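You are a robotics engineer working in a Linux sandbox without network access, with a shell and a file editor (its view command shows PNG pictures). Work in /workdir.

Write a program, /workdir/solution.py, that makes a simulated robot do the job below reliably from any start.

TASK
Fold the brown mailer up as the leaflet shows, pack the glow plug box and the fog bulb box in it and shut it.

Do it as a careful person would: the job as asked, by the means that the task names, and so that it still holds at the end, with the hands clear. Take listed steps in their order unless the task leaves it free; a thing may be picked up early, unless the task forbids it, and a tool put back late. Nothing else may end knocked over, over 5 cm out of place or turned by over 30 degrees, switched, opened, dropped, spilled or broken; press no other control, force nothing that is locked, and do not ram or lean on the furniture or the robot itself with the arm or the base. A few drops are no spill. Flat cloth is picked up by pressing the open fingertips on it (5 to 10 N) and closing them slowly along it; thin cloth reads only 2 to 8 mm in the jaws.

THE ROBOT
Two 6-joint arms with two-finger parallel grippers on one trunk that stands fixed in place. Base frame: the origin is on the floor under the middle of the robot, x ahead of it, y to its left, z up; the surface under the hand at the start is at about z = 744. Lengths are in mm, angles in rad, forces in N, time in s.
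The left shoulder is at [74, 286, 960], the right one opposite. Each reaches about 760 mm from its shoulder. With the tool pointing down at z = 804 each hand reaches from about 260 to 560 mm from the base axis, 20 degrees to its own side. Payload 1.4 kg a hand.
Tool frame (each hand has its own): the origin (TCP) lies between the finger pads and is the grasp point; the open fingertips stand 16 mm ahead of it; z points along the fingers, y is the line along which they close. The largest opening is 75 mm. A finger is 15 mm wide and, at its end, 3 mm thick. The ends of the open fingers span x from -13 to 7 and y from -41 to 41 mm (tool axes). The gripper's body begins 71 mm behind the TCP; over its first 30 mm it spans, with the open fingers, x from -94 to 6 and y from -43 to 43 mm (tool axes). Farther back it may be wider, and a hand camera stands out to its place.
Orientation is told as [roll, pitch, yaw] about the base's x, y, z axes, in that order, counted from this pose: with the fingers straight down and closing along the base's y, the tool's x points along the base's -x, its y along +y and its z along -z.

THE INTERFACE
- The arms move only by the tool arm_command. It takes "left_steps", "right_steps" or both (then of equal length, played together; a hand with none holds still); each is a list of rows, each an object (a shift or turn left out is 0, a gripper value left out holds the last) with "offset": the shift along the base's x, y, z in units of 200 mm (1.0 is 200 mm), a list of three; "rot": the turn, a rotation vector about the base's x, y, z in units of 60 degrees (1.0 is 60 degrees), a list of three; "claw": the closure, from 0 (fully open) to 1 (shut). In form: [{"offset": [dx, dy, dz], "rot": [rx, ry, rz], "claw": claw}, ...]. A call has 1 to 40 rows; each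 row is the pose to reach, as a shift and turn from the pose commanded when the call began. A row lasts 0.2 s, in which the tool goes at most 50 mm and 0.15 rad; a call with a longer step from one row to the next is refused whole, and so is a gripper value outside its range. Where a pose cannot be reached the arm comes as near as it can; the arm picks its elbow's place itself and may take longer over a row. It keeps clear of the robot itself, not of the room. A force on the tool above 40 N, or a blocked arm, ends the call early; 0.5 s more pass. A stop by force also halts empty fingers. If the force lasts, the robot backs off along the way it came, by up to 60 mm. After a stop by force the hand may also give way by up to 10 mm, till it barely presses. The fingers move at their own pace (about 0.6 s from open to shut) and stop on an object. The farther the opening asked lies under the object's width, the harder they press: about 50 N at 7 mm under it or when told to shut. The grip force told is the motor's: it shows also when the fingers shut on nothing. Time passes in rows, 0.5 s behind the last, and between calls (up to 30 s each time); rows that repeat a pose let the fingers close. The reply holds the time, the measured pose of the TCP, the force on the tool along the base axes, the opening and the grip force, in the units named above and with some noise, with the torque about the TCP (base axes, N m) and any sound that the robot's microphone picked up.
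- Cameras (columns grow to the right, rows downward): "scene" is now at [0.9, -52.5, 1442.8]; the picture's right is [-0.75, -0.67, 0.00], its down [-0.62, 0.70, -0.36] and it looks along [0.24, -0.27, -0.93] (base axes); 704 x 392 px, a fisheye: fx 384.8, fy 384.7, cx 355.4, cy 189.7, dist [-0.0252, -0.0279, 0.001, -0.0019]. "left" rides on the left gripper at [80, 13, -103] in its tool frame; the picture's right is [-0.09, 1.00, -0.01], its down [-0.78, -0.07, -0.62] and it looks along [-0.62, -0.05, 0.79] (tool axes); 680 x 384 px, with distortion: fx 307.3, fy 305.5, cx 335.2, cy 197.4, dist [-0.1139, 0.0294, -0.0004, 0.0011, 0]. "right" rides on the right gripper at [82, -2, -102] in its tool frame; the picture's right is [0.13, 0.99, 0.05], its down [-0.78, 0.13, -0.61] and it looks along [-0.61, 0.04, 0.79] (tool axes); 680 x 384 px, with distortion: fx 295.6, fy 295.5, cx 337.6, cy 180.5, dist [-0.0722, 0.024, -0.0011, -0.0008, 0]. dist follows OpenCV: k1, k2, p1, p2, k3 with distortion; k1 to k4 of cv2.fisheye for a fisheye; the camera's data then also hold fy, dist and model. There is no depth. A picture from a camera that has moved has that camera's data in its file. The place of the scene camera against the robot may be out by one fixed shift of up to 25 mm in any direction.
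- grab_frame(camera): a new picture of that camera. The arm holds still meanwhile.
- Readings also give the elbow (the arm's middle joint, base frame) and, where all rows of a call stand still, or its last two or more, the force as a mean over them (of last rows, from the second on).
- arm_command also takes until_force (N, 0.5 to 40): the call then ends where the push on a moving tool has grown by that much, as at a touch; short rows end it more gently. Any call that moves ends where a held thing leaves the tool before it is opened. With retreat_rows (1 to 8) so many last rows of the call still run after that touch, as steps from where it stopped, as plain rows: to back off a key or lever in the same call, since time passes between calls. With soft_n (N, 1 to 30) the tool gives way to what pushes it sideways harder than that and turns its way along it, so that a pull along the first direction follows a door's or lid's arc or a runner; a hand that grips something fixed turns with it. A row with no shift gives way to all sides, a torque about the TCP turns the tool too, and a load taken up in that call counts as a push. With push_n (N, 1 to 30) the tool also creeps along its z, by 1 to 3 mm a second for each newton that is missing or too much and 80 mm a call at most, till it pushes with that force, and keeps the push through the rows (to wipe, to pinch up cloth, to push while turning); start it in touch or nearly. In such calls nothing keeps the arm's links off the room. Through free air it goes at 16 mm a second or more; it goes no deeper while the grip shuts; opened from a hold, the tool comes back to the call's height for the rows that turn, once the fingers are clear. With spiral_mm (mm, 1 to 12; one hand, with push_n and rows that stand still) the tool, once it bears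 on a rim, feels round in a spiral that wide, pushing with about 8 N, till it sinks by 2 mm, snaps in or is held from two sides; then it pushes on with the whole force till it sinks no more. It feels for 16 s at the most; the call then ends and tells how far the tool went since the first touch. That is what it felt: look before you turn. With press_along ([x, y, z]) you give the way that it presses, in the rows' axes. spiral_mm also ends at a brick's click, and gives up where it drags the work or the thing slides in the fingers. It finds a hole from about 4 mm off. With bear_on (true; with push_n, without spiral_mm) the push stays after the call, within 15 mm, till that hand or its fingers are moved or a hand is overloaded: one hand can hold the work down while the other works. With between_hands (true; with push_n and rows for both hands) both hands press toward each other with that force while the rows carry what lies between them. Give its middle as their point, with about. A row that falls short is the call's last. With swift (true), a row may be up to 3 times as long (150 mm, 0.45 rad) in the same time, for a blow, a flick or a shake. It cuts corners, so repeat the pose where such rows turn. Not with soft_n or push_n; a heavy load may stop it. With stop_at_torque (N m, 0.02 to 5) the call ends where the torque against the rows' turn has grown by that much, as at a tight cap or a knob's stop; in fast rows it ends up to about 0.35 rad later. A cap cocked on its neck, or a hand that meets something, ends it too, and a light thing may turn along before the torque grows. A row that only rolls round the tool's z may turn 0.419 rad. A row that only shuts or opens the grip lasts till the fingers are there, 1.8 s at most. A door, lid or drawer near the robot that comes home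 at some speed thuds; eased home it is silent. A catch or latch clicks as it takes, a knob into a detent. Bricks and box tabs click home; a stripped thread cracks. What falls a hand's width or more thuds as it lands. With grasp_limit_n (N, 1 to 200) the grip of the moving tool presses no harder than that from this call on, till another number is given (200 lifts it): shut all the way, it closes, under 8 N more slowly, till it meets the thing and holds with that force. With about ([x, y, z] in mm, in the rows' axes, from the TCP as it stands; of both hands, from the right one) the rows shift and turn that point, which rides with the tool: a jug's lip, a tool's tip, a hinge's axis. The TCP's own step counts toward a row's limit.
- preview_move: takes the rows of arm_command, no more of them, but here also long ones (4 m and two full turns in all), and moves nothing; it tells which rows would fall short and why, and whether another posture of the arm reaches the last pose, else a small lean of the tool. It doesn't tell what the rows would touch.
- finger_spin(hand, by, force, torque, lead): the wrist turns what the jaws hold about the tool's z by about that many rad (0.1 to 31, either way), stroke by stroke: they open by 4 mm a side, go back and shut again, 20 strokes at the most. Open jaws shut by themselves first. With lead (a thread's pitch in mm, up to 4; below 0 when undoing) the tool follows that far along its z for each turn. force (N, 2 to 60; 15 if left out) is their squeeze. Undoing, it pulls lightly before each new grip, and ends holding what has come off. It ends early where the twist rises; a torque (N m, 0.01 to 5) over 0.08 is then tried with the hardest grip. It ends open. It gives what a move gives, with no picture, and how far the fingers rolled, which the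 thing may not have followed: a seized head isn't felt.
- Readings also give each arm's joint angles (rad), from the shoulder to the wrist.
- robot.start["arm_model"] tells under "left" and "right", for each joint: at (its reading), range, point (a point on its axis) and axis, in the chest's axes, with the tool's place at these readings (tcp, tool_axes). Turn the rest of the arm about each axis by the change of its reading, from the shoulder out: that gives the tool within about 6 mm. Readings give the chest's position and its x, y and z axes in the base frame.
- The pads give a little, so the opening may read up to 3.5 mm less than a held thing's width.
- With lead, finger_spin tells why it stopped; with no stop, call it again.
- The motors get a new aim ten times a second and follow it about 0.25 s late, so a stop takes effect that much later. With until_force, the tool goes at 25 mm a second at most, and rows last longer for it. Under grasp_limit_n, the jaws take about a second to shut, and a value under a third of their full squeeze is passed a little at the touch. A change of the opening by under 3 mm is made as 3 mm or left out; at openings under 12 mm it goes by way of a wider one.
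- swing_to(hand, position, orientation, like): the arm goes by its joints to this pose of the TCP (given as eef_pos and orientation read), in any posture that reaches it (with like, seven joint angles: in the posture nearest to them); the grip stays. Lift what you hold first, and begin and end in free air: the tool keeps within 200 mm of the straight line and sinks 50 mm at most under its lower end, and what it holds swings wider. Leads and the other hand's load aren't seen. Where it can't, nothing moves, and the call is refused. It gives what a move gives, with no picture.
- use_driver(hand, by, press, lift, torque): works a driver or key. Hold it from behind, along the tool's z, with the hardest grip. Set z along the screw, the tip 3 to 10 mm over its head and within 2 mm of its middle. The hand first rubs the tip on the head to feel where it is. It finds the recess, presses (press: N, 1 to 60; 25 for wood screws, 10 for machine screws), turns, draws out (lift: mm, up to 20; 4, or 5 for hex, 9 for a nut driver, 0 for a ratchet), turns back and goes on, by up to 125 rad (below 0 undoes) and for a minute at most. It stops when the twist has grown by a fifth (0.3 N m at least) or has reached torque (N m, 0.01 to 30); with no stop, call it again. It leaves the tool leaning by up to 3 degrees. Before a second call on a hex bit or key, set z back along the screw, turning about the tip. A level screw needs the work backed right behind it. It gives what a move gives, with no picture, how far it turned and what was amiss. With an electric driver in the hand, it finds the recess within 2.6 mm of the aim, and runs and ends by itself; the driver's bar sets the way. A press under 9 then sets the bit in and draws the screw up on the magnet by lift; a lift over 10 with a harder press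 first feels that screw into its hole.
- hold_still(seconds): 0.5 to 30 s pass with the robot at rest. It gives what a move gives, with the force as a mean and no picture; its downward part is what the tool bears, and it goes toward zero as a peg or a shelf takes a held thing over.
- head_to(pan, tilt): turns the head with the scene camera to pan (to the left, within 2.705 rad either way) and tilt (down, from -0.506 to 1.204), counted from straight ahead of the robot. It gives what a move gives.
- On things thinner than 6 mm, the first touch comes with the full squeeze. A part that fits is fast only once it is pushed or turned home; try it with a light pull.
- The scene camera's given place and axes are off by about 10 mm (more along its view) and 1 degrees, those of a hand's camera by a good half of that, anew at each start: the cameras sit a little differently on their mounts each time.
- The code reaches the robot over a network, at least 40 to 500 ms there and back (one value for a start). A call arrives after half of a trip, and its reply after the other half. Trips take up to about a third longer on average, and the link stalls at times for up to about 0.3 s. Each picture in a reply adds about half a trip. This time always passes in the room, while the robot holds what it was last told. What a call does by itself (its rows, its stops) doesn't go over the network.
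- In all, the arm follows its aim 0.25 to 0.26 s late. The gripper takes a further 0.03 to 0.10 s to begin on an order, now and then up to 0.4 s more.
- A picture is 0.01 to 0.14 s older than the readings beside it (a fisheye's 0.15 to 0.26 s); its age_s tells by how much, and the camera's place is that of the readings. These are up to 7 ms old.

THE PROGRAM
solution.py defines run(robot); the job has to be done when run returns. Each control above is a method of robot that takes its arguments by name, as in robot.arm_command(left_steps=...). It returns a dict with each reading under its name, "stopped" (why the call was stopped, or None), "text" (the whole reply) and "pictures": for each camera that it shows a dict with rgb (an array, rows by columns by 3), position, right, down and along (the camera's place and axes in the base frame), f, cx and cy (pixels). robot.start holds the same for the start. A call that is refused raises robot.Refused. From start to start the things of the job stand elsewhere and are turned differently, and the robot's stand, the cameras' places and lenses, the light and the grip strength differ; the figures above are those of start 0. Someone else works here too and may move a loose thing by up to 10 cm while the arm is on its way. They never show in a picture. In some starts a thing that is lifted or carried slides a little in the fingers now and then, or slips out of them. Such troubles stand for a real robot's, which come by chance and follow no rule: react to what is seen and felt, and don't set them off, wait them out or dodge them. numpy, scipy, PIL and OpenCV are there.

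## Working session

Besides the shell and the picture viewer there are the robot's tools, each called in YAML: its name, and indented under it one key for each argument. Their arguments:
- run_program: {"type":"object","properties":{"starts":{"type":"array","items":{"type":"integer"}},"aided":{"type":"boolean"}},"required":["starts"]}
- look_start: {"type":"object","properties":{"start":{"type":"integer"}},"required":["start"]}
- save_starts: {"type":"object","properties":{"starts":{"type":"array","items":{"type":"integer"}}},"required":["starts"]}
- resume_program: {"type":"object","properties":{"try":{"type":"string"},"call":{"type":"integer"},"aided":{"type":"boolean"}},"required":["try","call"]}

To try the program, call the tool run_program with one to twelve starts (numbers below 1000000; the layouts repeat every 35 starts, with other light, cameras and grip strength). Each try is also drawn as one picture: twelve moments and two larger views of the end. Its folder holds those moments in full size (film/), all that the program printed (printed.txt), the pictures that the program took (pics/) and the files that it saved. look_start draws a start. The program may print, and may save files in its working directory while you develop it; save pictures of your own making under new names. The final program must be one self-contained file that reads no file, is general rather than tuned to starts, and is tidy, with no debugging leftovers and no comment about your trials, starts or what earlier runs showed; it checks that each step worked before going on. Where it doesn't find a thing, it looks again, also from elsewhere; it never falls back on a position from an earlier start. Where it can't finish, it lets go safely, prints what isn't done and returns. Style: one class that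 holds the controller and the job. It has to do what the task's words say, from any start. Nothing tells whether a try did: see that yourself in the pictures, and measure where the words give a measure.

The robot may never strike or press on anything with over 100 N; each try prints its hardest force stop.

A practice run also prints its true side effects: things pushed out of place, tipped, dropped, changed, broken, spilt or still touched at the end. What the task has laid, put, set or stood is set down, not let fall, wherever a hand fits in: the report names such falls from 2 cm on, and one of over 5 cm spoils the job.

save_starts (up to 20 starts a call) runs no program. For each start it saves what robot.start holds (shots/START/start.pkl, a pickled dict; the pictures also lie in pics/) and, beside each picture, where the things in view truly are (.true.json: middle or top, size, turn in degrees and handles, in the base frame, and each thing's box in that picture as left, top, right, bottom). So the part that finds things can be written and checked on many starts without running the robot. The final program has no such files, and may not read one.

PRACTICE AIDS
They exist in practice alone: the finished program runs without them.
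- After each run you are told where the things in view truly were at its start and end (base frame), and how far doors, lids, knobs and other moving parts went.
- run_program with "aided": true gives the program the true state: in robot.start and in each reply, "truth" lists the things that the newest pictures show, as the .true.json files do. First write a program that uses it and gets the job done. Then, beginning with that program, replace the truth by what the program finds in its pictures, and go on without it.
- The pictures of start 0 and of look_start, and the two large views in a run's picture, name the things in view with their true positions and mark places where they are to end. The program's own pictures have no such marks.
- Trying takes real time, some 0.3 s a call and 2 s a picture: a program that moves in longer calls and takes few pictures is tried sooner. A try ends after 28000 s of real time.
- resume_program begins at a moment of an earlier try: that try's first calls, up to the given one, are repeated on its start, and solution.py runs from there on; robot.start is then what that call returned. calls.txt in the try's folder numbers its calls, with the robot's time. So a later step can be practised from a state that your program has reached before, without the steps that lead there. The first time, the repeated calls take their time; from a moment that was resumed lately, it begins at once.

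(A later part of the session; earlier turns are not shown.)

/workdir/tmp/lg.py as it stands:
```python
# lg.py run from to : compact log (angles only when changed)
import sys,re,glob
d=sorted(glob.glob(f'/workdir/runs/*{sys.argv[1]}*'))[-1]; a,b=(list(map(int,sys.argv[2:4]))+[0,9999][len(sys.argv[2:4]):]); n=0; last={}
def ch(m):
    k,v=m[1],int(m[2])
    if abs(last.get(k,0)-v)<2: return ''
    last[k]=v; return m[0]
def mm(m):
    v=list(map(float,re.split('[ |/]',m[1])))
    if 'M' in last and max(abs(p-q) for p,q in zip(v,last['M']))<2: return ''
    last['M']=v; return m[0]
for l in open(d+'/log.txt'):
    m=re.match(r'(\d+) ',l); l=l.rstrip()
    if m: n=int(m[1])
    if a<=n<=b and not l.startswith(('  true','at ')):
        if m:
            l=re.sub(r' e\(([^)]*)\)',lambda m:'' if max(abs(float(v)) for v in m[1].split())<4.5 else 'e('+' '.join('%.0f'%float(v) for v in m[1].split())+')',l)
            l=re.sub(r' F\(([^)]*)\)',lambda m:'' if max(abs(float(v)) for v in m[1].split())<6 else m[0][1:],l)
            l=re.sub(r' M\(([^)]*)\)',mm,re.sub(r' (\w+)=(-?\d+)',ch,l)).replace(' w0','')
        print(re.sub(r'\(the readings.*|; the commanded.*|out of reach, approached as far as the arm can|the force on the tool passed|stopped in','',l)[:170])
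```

```bash
cd /workdir && python3 tmp/lg.py 075 189 192; python3 tmp/lg.py 075 212 214; python3 tmp/lg.py 075 228
```

```text
189 r(-64 -72 43) w3 M(5 -2 11|2/5) B=66 F=85 lfe=91 rfe=52 row=2 rwt=2
190 l(-7 188 8) lbe=89
191 r(-64 -67 27)e(3 -1 6)F(-3 -4 10) w3 M(7 -3 -2|2/0) F=87 liw=3 low=7 lwt=3
192 l(-7 100 94) liw=6 low=78 lwt=7
212 l(-58 68 43) w3 M(10 2 14|-0/8) B=61 F=82 lbe=89 lfe=90 low=36 rbe=91 rfe=92
213 r(-8 -188 8)
214 l(-58 64 27) w3 M(13 3 -2|-0/0) F=86 riw=4 row=8 rwt=5
228 r(-34 -108 -19)e(32 13 21)F(-4 -2 25) w3 M(10 2 -2|1/0) F=87 lbe=89 lfe=90 low=36 rbe=91 rfe=91 row=36
229 r(-10 -100 -4)e(10 6 10)F(-5 -2 15) w2
230 l(-59 61 97) w36 B=91
231 l(-103 287 150) w36 L=7
232 l(2 63 173)
233 l(26 63 177) M(15 2 -2|-2/0) L=-7
234 l(26 163 177)
236 l(-8 182 29) M(9 2 -2|1/0)
237 l(-8 100 94) liw=3 low=84 lwt=4
238 l(-9 84 31) w38 liw=34 low=87 lwt=91
239 l(-7 95 10)e(5 -2 3)F(4 -2 7) w9 liw=110 low=90 lwt=70
240 r(-5 -213 128) w28 M(9 0 -1|1/0) F=84
241 l(-22 107 -3)e(18 -28 11)F(1 0 23) w11 M(27 -14 -2|8/0) liw=101 lwt=79 !! heard: click, click
242 l(-7 82 98) w75 M(25 -13 -2|8/0) F=86
243 l(-124 282 150) w75 row=30
245 l(-61 61 71) w45 M(9 1 -2|0/0)
246 l(-58 61 27)F(1 -0 6) w2
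247 l(-57 61 27) w2 M(10 -1 -2|0/0)
249 r(-8 -182 29) M(9 1 -2|0/0)
250 r(-8 -100 94) riw=3 row=86 rwt=4
251 r(-9 -84 31) w38 M(10 4 -2|0/0) riw=40 rwt=90
252 r(-7 -95 10)F(2 2 6) w9 F=88 riw=106 row=90 rwt=75
253 l(-59 61 97) w36
254 l(-100 315 150) w36
255 r(-24 -107 -4)e(20 30 12)F(-2 -5 23) w10 M(26 20 -2|-7/0) riw=99 rwt=82 !! heard: click, click
256 r(-7 -83 98) w75 M(23 16 -2|-7/0)
257 r(-169 -261 150) w75
t= 622.8
```

```bash
cd /workdir && ls && ls src dev tmp && wc -l src/*.py
```

```text
__pycache__
dev
pics
runs
shots
solution.py
src
start0
tmp
dev:
base0.py
base1.py
build.py
dry.py
flat.py
geo.py
harness.py
kin.py
kin2.py
rk.py

src:
a_head.py
b_motion.py
c_calib.py
d_slide.py
e_fold.py
f_pack.py
g_lid.py
h_job.py

tmp:
a.png
b.png
bx.py
col.py
e.py
e028.py
e029.py
e031.py
e033.py
e051.py
e068.py
e_fold_old.py
efull.py
f_7_10_left.png
f_7_11_right.png
f_7_13_left.png
f_7_14_right.png
f_7_16_left.png
f_7_17_right.png
f_7_19_left.png
f_7_20_right.png
f_7_22_left.png
f_7_23_right.png
f_7_25_left.png
f_7_26_right.png
f_7_28_left.png
f_7_29_right.png
f_7_31_left.png
f_7_32_right.png
f_7_34_left.png
f_7_35_right.png
f_7_37_left.png
f_7_38_right.png
f_7_3_scene.png
f_7_40_left.png
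f_7_41_right.png
f_7_43_left.png
f_7_44_right.png
f_7_4_left.png
f_7_5_right.png
f_7_7_left.png
f_7_8_right.png
f_9_10_left.png
f_9_11_right.png
f_9_13_left.png
f_9_14_right.png
f_9_16_left.png
f_9_17_right.png
f_9_19_left.png
f_9_20_right.png
f_9_22_left.png
f_9_23_right.png
f_9_25_left.png
f_9_26_right.png
f_9_28_left.png
f_9_29_right.png
f_9_31_left.png
f_9_32_right.png
f_9_34_left.png
f_9_35_right.png
f_9_37_left.png
f_9_38_right.png
f_9_3_scene.png
f_9_40_left.png
f_9_41_right.png
f_9_43_left.png
f_9_44_right.png
f_9_4_left.png
f_9_5_right.png
f_9_7_left.png
f_9_8_right.png
fits.pkl
j.py
last.sh
lg.py
lib.py
mos.py
ortho.npy
ortho.py
pic.py
rect.py
rk.py
sheet0.png
sheet1.png
sheet2.png
show.sh
stat.py
sub.py
survey.py
t.py
t1.py
t2.py
t3.py
t4.py
t5.py
tips.py
top.py
  390 src/a_head.py
  153 src/b_motion.py
  110 src/c_calib.py
  113 src/d_slide.py
  233 src/e_fold.py
   82 src/f_pack.py
   89 src/g_lid.py
   75 src/h_job.py
 1245 total
```

```bash
cd /workdir && cat src/a_head.py
```

```text
"""Folds a flat mailer up, packs the glow plug box and the fog bulb box in it and shuts it.

Lengths are in mm and angles in degrees, except for joints and rotation vectors (rad). A pose is a
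4 x 4 matrix; a hand's pose is that of the middle between its fingertips. The mailer's frame lies on
the table under the middle of its floor, with x toward the lid and y to the left.
"""
import re

import cv2
import numpy as np
from scipy.ndimage import gaussian_filter1d, map_coordinates, median_filter
from scipy.optimize import least_squares
from scipy.spatial.transform import Rotation

inv = np.linalg.inv
norm = np.linalg.norm

# ---------------------------------------------------------------------------------------- the robot
SIDE = {'left': 1, 'right': -1}
OTHER = {'left': 'right', 'right': 'left'}
DOWN = np.diag([-1., 1., -1.])
TIP_AHEAD = 16.                           # from the TCP to the fingertips
WRIST_TO_TIP = np.array([44, 0, 182.3])
UPPER_ARM, FOREARM, FOREARM_BEND, WRIST_DROP = 264., np.hypot(245, 60), np.arctan2(60, 245), 74.
JOINT_LOW = np.array([-2.58, -1.536, .035, -1.536, -1.536, -2.059])
JOINT_HIGH = np.array([2.58, 2.059, 3.054, 1.536, 1.536, 2.059])
JOINT_STIFFNESS = np.array([250, 280, 280, 14, 11, 10]) * 1e3    # N mm a rad
JOINT_LAG = np.array([0, 0, 0, .85, .85, .85])                   # rows
OPEN = 75.
MOST_ROWS = 40
BEAM_SHADOW = 225                         # nearer than this the robot hides the table from its head
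HAND_BALLS = np.array([[84, 0, -128, 31], [-44, 0, -100, 64], [-44, 0, -182, 50]])   # camera, body, wrist
FINGER_CORNERS = np.array([[5.5, -38.7, 0], [5.5, 38.7, 0]])   # what a hand's camera sees foremost
# How far an arm's readings may be out: shift, turn, six joints, shift and turn of its camera.
ARM_DOUBT = np.r_[[6] * 3, [.012] * 3, .012, .006, .008, [.04] * 3, [6] * 3, [.01] * 3]

# --------------------------------------------------------------------------------------- the mailer
CARD = 3.                                 # thickness
# The left half of each panel on the flat blank: parent, hinge (axis across it, place), outline.
HALF_PANELS = {
    'floor': (None, None, [(-56.5, 0), (-56.5, 98), (56.5, 98), (56.5, 0)]),
    'front': ('floor', (0, -56.5), [(-98.5, 0), (-101.7, 7.8), (-109.5, 11), (-109.5, 95.5),
                                    (-56.5, 95.5), (-56.5, 0)]),
    'back': ('floor', (0, 56.5), [(56.5, 0), (56.5, 95.5), (109.5, 95.5), (109.5, 0)]),
    'lid': ('back', (0, 109.5), [(109.5, 0), (109.5, 88), (220, 88), (220, 0)]),
    'flap': ('lid', (0, 220), [(220, 0), (220, 83.2), (249, 83.2), (257, 79.5), (263.5, 73),
                               (267, 64), (267, 0)]),
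    'front ear': ('front', (1, 94.7), [(-108, 95), (-106, 123), (-92, 148.2), (-63.5, 148.2),
                                       (-59.5, 144), (-59.5, 95)]),
    'back ear': ('back', (1, 94.7), [(59.5, 95), (59.5, 144), (63.5, 148.2), (92, 148.2),
                                     (106, 123), (108, 95)]),
    'outer': ('floor', (1, 98), [(-58, 98), (-58, 151.5), (58, 151.5), (58, 98)]),
    'top': ('outer', (1, 151.5), [(-54, 151.5), (-53.7, 158), (53.7, 158), (54, 151.5)]),
    'inner': ('top', (1, 158), [(-53.7, 158), (-51, 209.7), (-40.5, 209.7), (-38.5, 212.5),
                                (-21, 212.5), (-19, 209.7), (19, 209.7), (21, 212.5), (38.5, 212.5),
                                (40.5, 209.7), (51, 209.7), (53.7, 158)]),
    'wing': ('lid', (1, 86.7), [(112.5, 87), (113.5, 95), (117, 102), (123.5, 110), (133, 117.3),
                                (144, 124), (158, 131.5), (197.5, 131.5), (212.5, 87)]),
}
HUB = (50, 0, 0)                          # the flat blank turns in the least room about this point
WORK_WIDTH = 350                          # folding hands sweep the table this far to each side
LID_GRIP, WING_GRIP = (135, 70, 0), (166, 58, 4)

# ---------------------------------------------------------------------------------------- the boxes
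FOG, GLOW = 'fog bulb box', 'glow plug box'
BOX_HUE = {FOG: 54, GLOW: 223}
BOX_SIZE = {FOG: np.array([75., 38, 28]), GLOW: np.array([100., 45, 26])}     # give or take a tenth
BOX_PITCH = {FOG: 26, GLOW: 20}                                               # of the hand that holds it
BOX_GRIP = 12.                                                                # N
BOX_CORNERS = np.array([(x, y, z) for x in (-.5, .5) for y in (-.5, .5) for z in (0, 1)])


class Failure(Exception):
    """A step could not be done."""


# ----------------------------------------------------------------------------------------- geometry
def turn(vector):
    return Rotation.from_rotvec(vector).as_matrix()


def pose(place=(0, 0, 0), axes=np.eye(3), point=(0, 0, 0)):
    """The pose with these axes that has its own point at the place."""
    result = np.eye(4)
    result[:3, :3] = axes
    result[:3, 3] = np.asarray(place, float) - axes @ np.asarray(point, float)
    return result


def from_vector(vector):
    return pose(vector[:3], turn(vector[3:6]))


def to_vector(frame):
    return np.r_[frame[:3, 3], Rotation.from_matrix(frame[:3, :3]).as_rotvec()]


def flat_pose(x, y, z, yaw):
    return pose((x, y, z), turn([0, 0, np.radians(yaw)]))


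def yaw_of(frame):
    return np.degrees(np.arctan2(frame[1, 0], frame[0, 0]))


def carry(frame, points):
    return np.asarray(points, float) @ frame[:3, :3].T + frame[:3, 3]


def sin(angle):
    return np.sin(np.radians(angle))


def cos(angle):
    return np.cos(np.radians(angle))


def aim(yaw=0., tilt=0., toward=0.):
    """A hand's axes: pointing down, turned by yaw, then tilted to point toward a bearing."""
    lean = np.radians(tilt) * np.array([sin(toward), -cos(toward), 0])
    return turn(lean) @ turn([0, 0, np.radians(yaw)]) @ DOWN


def pitched(axes, pitch):
    """These axes swung to point farther ahead."""
    return turn([0, -np.radians(pitch), 0]) @ axes


def between(start, end, share):
    twist = Rotation.from_matrix(end[:3, :3] @ start[:3, :3].T).as_rotvec()
    return pose(start[:3, 3] + share * (end - start)[:3, 3], turn(share * twist) @ start[:3, :3])


def joints_for(hand, tip):
    """The joint angles for a pose, and their least room to a limit (below 0 if out of reach)."""
    axes = tip[:3, :3]
    wrist = tip[:3, 3] - axes @ WRIST_TO_TIP - [60, 300 * SIDE[hand], 960]
    bearing = np.arctan2(wrist[1], wrist[0])
    pitch, sway, roll = Rotation.from_matrix(turn([0, 0, -bearing]) @ axes @ DOWN).as_euler('YXZ')
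    out = np.hypot(wrist[0], wrist[1]) - 20 + WRIST_DROP * np.sin(pitch)
    up = wrist[2] + WRIST_DROP * np.cos(pitch)
    stretch = (out ** 2 + up ** 2 - UPPER_ARM ** 2 - FOREARM ** 2) / (2 * UPPER_ARM * FOREARM)
    bend = np.arccos(np.clip(stretch, -1, 1))
    shoulder = np.arctan2(out, up) - np.arctan2(FOREARM * np.sin(bend), UPPER_ARM + FOREARM * np.cos(bend))
    elbow = bend + FOREARM_BEND
    joints = np.array([bearing, shoulder, elbow, pitch + np.pi - shoulder - elbow, sway, roll])
    room = min((joints - JOINT_LOW).min(), (JOINT_HIGH - joints).min(), bend - .15 - max(stretch - 1, 0))
    return joints, room


def pose_for(hand, joints):
    bearing, shoulder, elbow, wrist, sway, roll = joints
    pitch, forearm = shoulder + elbow + wrist - np.pi, shoulder + elbow - FOREARM_BEND
    out = 20 + UPPER_ARM * np.sin(shoulder) + FOREARM * np.sin(forearm) - WRIST_DROP * np.sin(pitch)
    up = UPPER_ARM * np.cos(shoulder) + FOREARM * np.cos(forearm) - WRIST_DROP * np.cos(pitch)
    axes = turn([0, 0, bearing]) @ Rotation.from_euler('YXZ', [pitch, sway, roll]).as_matrix() @ DOWN
    place = (60 + out * np.cos(bearing), 300 * SIDE[hand] + out * np.sin(bearing), 960 + up)
    return pose(place, axes, -WRIST_TO_TIP)


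def row_lengths(hand, track):
    """The steps between rows of joint angles, as shares of what a row may do."""
    tools = [pose_for(hand, row[:6]) @ pose((0, 0, -TIP_AHEAD)) for row in track]
    steps = np.array([to_vector(inv(a) @ b) for a, b in zip(tools, tools[1:])])
    return np.maximum(norm(steps[:, :3], axis=1) / 48, norm(steps[:, 3:], axis=1) / .148)


def with_lead(hand, track):
    """The poses and openings to order. The wrist's joints are slower than the arm's, so they are sent ahead."""
    for share in (1, .7, .4, .2, 0):
        joints = track[:, :6] + share * JOINT_LAG * np.gradient(track[:, :6], axis=0)
        joints[0] = track[0, :6]
        if row_lengths(hand, joints).max() <= 1:
            break
    return [(pose_for(hand, row), opening) for row, opening in zip(joints[1:], track[1:, 6])]


def beam_room(tip):
    """How much nearer the robot lets a hand at this pose come to the beam that carries the arms."""
    x, _, z = carry(tip, HAND_BALLS[:, :3]).T
    return min(np.hypot(np.maximum(x - 156, 0), np.maximum(abs(z - 890) - 30, 0)) - HAND_BALLS[:, 3]) - 26


def whole_panels():
    """name -> (parent, point on the hinge, axis that folds it up, outline running clockwise)"""
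    panels = {}
    for name, (parent, hinge, half) in HALF_PANELS.items():
        left = np.array(half, float)
        right = left[::-1] * [1, -1]
        across, place = hinge or (0, 1)
        if across == 0:
            panels[name] = (parent, np.array([place, 0, CARD / 2]), np.array([0, -np.sign(place), 0]),
                            np.vstack([left, right[1:-1]]))
            continue
        for side, sign in SIDE.items():
            panels[f'{side} {name}'] = (parent if parent in panels else f'{side} {parent}',
                                        np.array([0, sign * place, CARD / 2]), np.array([sign, 0, 0]),
                                        left if sign > 0 else right)
    return panels


PANELS = whole_panels()


def panel_poses(folds):
    """Where the points of each panel of the flat blank get to when the creases are at these angles."""
    poses = {None: np.eye(4)}
    for name, (parent, point, axis, _) in PANELS.items():
        poses[name] = poses[parent] @ pose(point, turn(np.radians(folds.get(name, 0)) * axis), point)
    return poses


def on_panel(name, point, *angles):
    """Where a point of a (left) panel is with the creases from the floor out to it at these angles."""
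    chain = [name if name in PANELS else 'left ' + name]
    while PANELS[chain[0]][0] != 'floor':
        chain.insert(0, PANELS[chain[0]][0])
    return carry(panel_poses(dict(zip(chain, angles)))[chain[-1]], point)


def blank_rim(step=4.):
    """Points along the flat blank's upper edge and the outward direction at each."""
    outlines = [panel[3].astype(np.float32) for panel in PANELS.values()]
    rim = []
    for outline in outlines:
        for a, b in zip(outline, np.roll(outline, -1, 0)):
            count = int(norm(b - a) / step)
            out = np.array([a[1] - b[1], b[0] - a[0]]) / norm(b - a)
            for point in a + np.outer((np.arange(count) + .5) / max(count, 1), b - a):
                if all(cv2.pointPolygonTest(other, tuple(point + 5 * out), True) < -3 for other in outlines):
                    rim.append([*point, CARD, *out, 0])
    return np.hsplit(np.array(rim), 2)


RIM, RIM_OUT = blank_rim()


# ----------------------------------------------------------------------------------------- pictures
def stated_camera(picture):
    axes = np.array([picture['right'], picture['down'], picture['along']]).T
    u, _, v = np.linalg.svd(axes)
    return pose(picture['position'], u @ v)


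def project(picture, camera, points):
    """Pixels of points; NaN for those far outside the lens's field."""
    seen = carry(inv(camera), points)
    depth = np.where(np.hypot(seen[..., 0], seen[..., 1]) < 1.9 * seen[..., 2], seen[..., 2], np.nan)
    x, y, k = seen[..., 0] / depth, seen[..., 1] / depth, picture['dist']
    r2 = x * x + y * y + 1e-18
    if picture['model'] == 'fisheye':
        angle = np.arctan(np.sqrt(r2))
        scale = angle * np.polyval([*k[::-1], 1], angle ** 2) / np.sqrt(r2)
        x, y = x * scale, y * scale
    else:
        scale = np.polyval([k[4], k[1], k[0], 1], r2)
        x, y = (x * scale + 2 * k[2] * x * y + k[3] * (r2 + 2 * x * x),
                y * scale + 2 * k[3] * x * y + k[2] * (r2 + 2 * y * y))
    return np.stack([picture['f'] * x + picture['cx'], picture['fy'] * y + picture['cy']], -1)


def sample(image, pixels):
    pixels = np.nan_to_num(pixels, nan=-9.)
    return map_coordinates(image, [pixels[..., 1], pixels[..., 0]], order=1, cval=np.nan)


def warmth_and_light(picture):
    """Per pixel, how far the colour leans from blue toward brown and yellow, and how bright it is."""
    rgb = cv2.GaussianBlur(picture['rgb'].astype(np.float32), (0, 0), .8)
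    return np.log((rgb[..., 0] + .5 * rgb[..., 1] + 12) / (1.5 * rgb[..., 2] + 12)), rgb.mean(2)


def register_on_blank(picture, camera, reach=70):
    """Moves a camera (in the mailer's frame) till the flat blank's edge lies as in its picture.

    Gives the camera and the number of edge points that agree."""
    warmth, light = warmth_and_light(picture)
    inside, outside = (project(picture, camera, RIM + way * RIM_OUT) for way in (-25, 40))
    values = np.array([[sample(image, pixels) for image in (warmth, light)] for pixels in (inside, outside)])
    on, off = (part[:, np.isfinite(part[0])] for part in values)
    if on.shape[1] < 60:
        return camera, 0
    card = np.median(on[:, on[1] > .7 * np.percentile(on[1], 85)], 1)
    off = off[:, (off[1] > .35 * card[1]) & (off[0] < card[0] - .12)]
    if off.shape[1] < 20:
        return camera, 0
    table = np.median(off, 1)
    dark = cv2.morphologyEx(np.uint8(light < .55 * table[1]), cv2.MORPH_OPEN, np.ones((9, 9)))
    hidden = cv2.dilate(dark, np.ones((5, 5))) > 0
    coarse = np.where(hidden, np.nan, 20. * (warmth > (card[0] + table[0]) / 2) * (light > .5 * card[1]))
    fine = np.where(hidden, np.nan, picture['rgb'] @ np.array([1, .3, -.6]))
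    doubt, change = np.array([15, 15, 15, .08, .08, .08]), np.zeros(6)
    for span in [s for s in (70, 50, 35, 25, 15, 10, 6, 4, 3, 3) if s <= reach]:
        rough = span > 6
        view = camera @ from_vector(change * doubt)
        pixels = project(picture, view, RIM)
        along = project(picture, view, RIM + np.cross([0, 0, 1], RIM_OUT)) - pixels
        out = np.c_[-along[:, 1], along[:, 0]] / norm(along, axis=1)[:, None]
        steps = np.arange(-span - 4, span + 4.01, 1 if rough else .25)
        profiles = sample(coarse if rough else fine, pixels[:, None] + steps[:, None] * out[:, None])
        drop = np.nan_to_num(-gaussian_filter1d(profiles, 2 if rough else 3, order=1, truncate=2.5))
        drop[:, abs(steps) > span] = 0
        offset = steps[(drop * np.exp(-.5 * rough * (steps / span) ** 2)).argmax(1)]
        found = (drop.max(1) > 1.5) & (abs(offset) < span)
        slopes = np.array([((project(picture, view @ from_vector(1e-3 * doubt * unit), RIM) - pixels) * out)
                           .sum(1)[found] / 1e-3 for unit in np.eye(6)]).T
        step, misses = robust_step(np.nan_to_num(slopes), offset[found], change, max(span / 6, .5), 6 if rough else 1)
        change += step
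    return camera @ from_vector(change * doubt), int((abs(misses) < 1).sum())


def robust_step(slopes, offsets, change, scale, redundancy=1.):
    """One step of a fit that ignores stray offsets and draws the change toward zero."""
    step = np.zeros(len(change))
    for width in (3, 3, 3, 1, 1, 1, 1, 1):
        weighted = slopes.T / (1 + ((offsets - slopes @ step) / (scale * width)) ** 2) / (scale ** 2 * redundancy)
        step = np.linalg.solve(weighted @ slopes + np.eye(len(change)), weighted @ offsets - change)
    return step, offsets - slopes @ step


def strongest_line(x, y, nearest, farthest):
    """Slope and offset of the line x(y) that most of the points lie on, and the stretch of y that they cover."""
    slopes, offsets = np.linspace(-.5, .5, 101), np.arange(nearest, farthest, 2)
    votes = np.array([np.convolve(np.histogram(x - slope * y, offsets)[0], [1, 2, 1], 'same') for slope in slopes])
    row, column = np.unravel_index(votes.argmax(), votes.shape)
    line = slopes[row], offsets[column] + 1
    return line, np.percentile([0, *y[abs(np.polyval(line, y) - x) < 4]], (3, 97))


def find_fingertip(brightest, near):
    """The foremost pixel of the dark finger near a pixel; the fingers point up in the picture."""
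    size, zoom = 80, 4
    patch = cv2.getRectSubPix(brightest, (size, size), tuple(near))
    patch = cv2.resize(patch, None, fx=zoom, fy=zoom, interpolation=cv2.INTER_CUBIC)
    dark = np.uint8(patch < (np.percentile(patch, 2) + np.percentile(patch, 55)) / 2)
    labels = cv2.connectedComponents(cv2.morphologyEx(dark, cv2.MORPH_OPEN, np.ones((5, 5))))[1]
    rows, columns = np.nonzero(labels == 1 + np.bincount(labels[-1], minlength=2)[1:].argmax())
    tip = np.array([columns[rows < rows.min() + zoom].mean(), rows.min() - .5])
    return near + (tip + .5) / zoom - size / 2


def colour_patches(picture, hue):
    """The convex outlines of the patches that have a hue and more colour than card has."""
    rgb = picture['rgb'].astype(np.float32) + 6
    grey = np.ptp(rgb, axis=2) < .2 * rgb.max(2)
    rgb /= np.median((rgb / rgb.mean(2, keepdims=True))[grey], 0)
    hues, strength, light = cv2.split(cv2.cvtColor(cv2.GaussianBlur(rgb, (0, 0), .6), cv2.COLOR_RGB2HSV))
    strength *= (abs(hues - hue) < 17) & (light > 60)
    coloured = strength > .34
    labels = cv2.connectedComponents(cv2.dilate(np.uint8(coloured), np.ones((5, 5))))[1]
    patches = []
    for label in np.flatnonzero(np.bincount(labels[coloured]) > 60):
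        core = coloured & (labels == label)
        level = max(.3, .55 * np.percentile(strength[core], 70))
        fine = np.uint8(cv2.resize(strength * (labels == label), None, fx=3, fy=3) > level)
        fine = cv2.morphologyEx(fine, cv2.MORPH_OPEN, np.ones((5, 5)))
        if abs(np.median(hues[core]) - hue) < 13 and fine.any():
            patches.append((cv2.convexHull(cv2.findNonZero(fine))[:, 0] - 1) / 3)
    return patches


def fit_box(picture, camera, patch, guess, size, doubt):
    """The pose and size of the box whose outline is the patch's, and by how many pixels they differ.

    The doubt tells how far shift, turn and scale may be from the guess."""
    ways = np.array([cos(np.arange(0, 360, 10)), sin(np.arange(0, 360, 10))])
    extent, farthest = (patch @ ways).max(0) + .6, patch[(patch @ ways).argmax(0)]
    whole = ((farthest > 2) & (farthest < np.array(picture['rgb'].shape[1::-1]) - 3)).all(1)

    def unpack(x):
        return guess @ from_vector(x[:6] * doubt[:6]), size * (1 + x[6] * doubt[6])

    def misses(x):
        box, scaled = unpack(x)
        miss = (project(picture, camera, carry(box, BOX_CORNERS * scaled)) @ ways).max(0) - extent
        return np.r_[x, np.nan_to_num(np.where(whole, miss, np.minimum(miss, 0)), nan=99.) / 2]

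    fit = least_squares(misses, np.zeros(7), loss='soft_l1', max_nfev=30)
    return *unpack(fit.x), 2 * np.sqrt(np.mean(fit.fun ** 2))


def on_level(picture, camera, pixel, height):
    """The point of a level plane that shows at a pixel."""
    def point(slopes):
        return carry(camera, (*slopes, 1))

    ray = point(least_squares(lambda slopes: project(picture, camera, point(slopes)) - pixel, (0, 0)).x) - camera[:3, 3]
    return camera[:3, 3] + ray * (height - camera[2, 3]) / min(ray[2], -.01)
```

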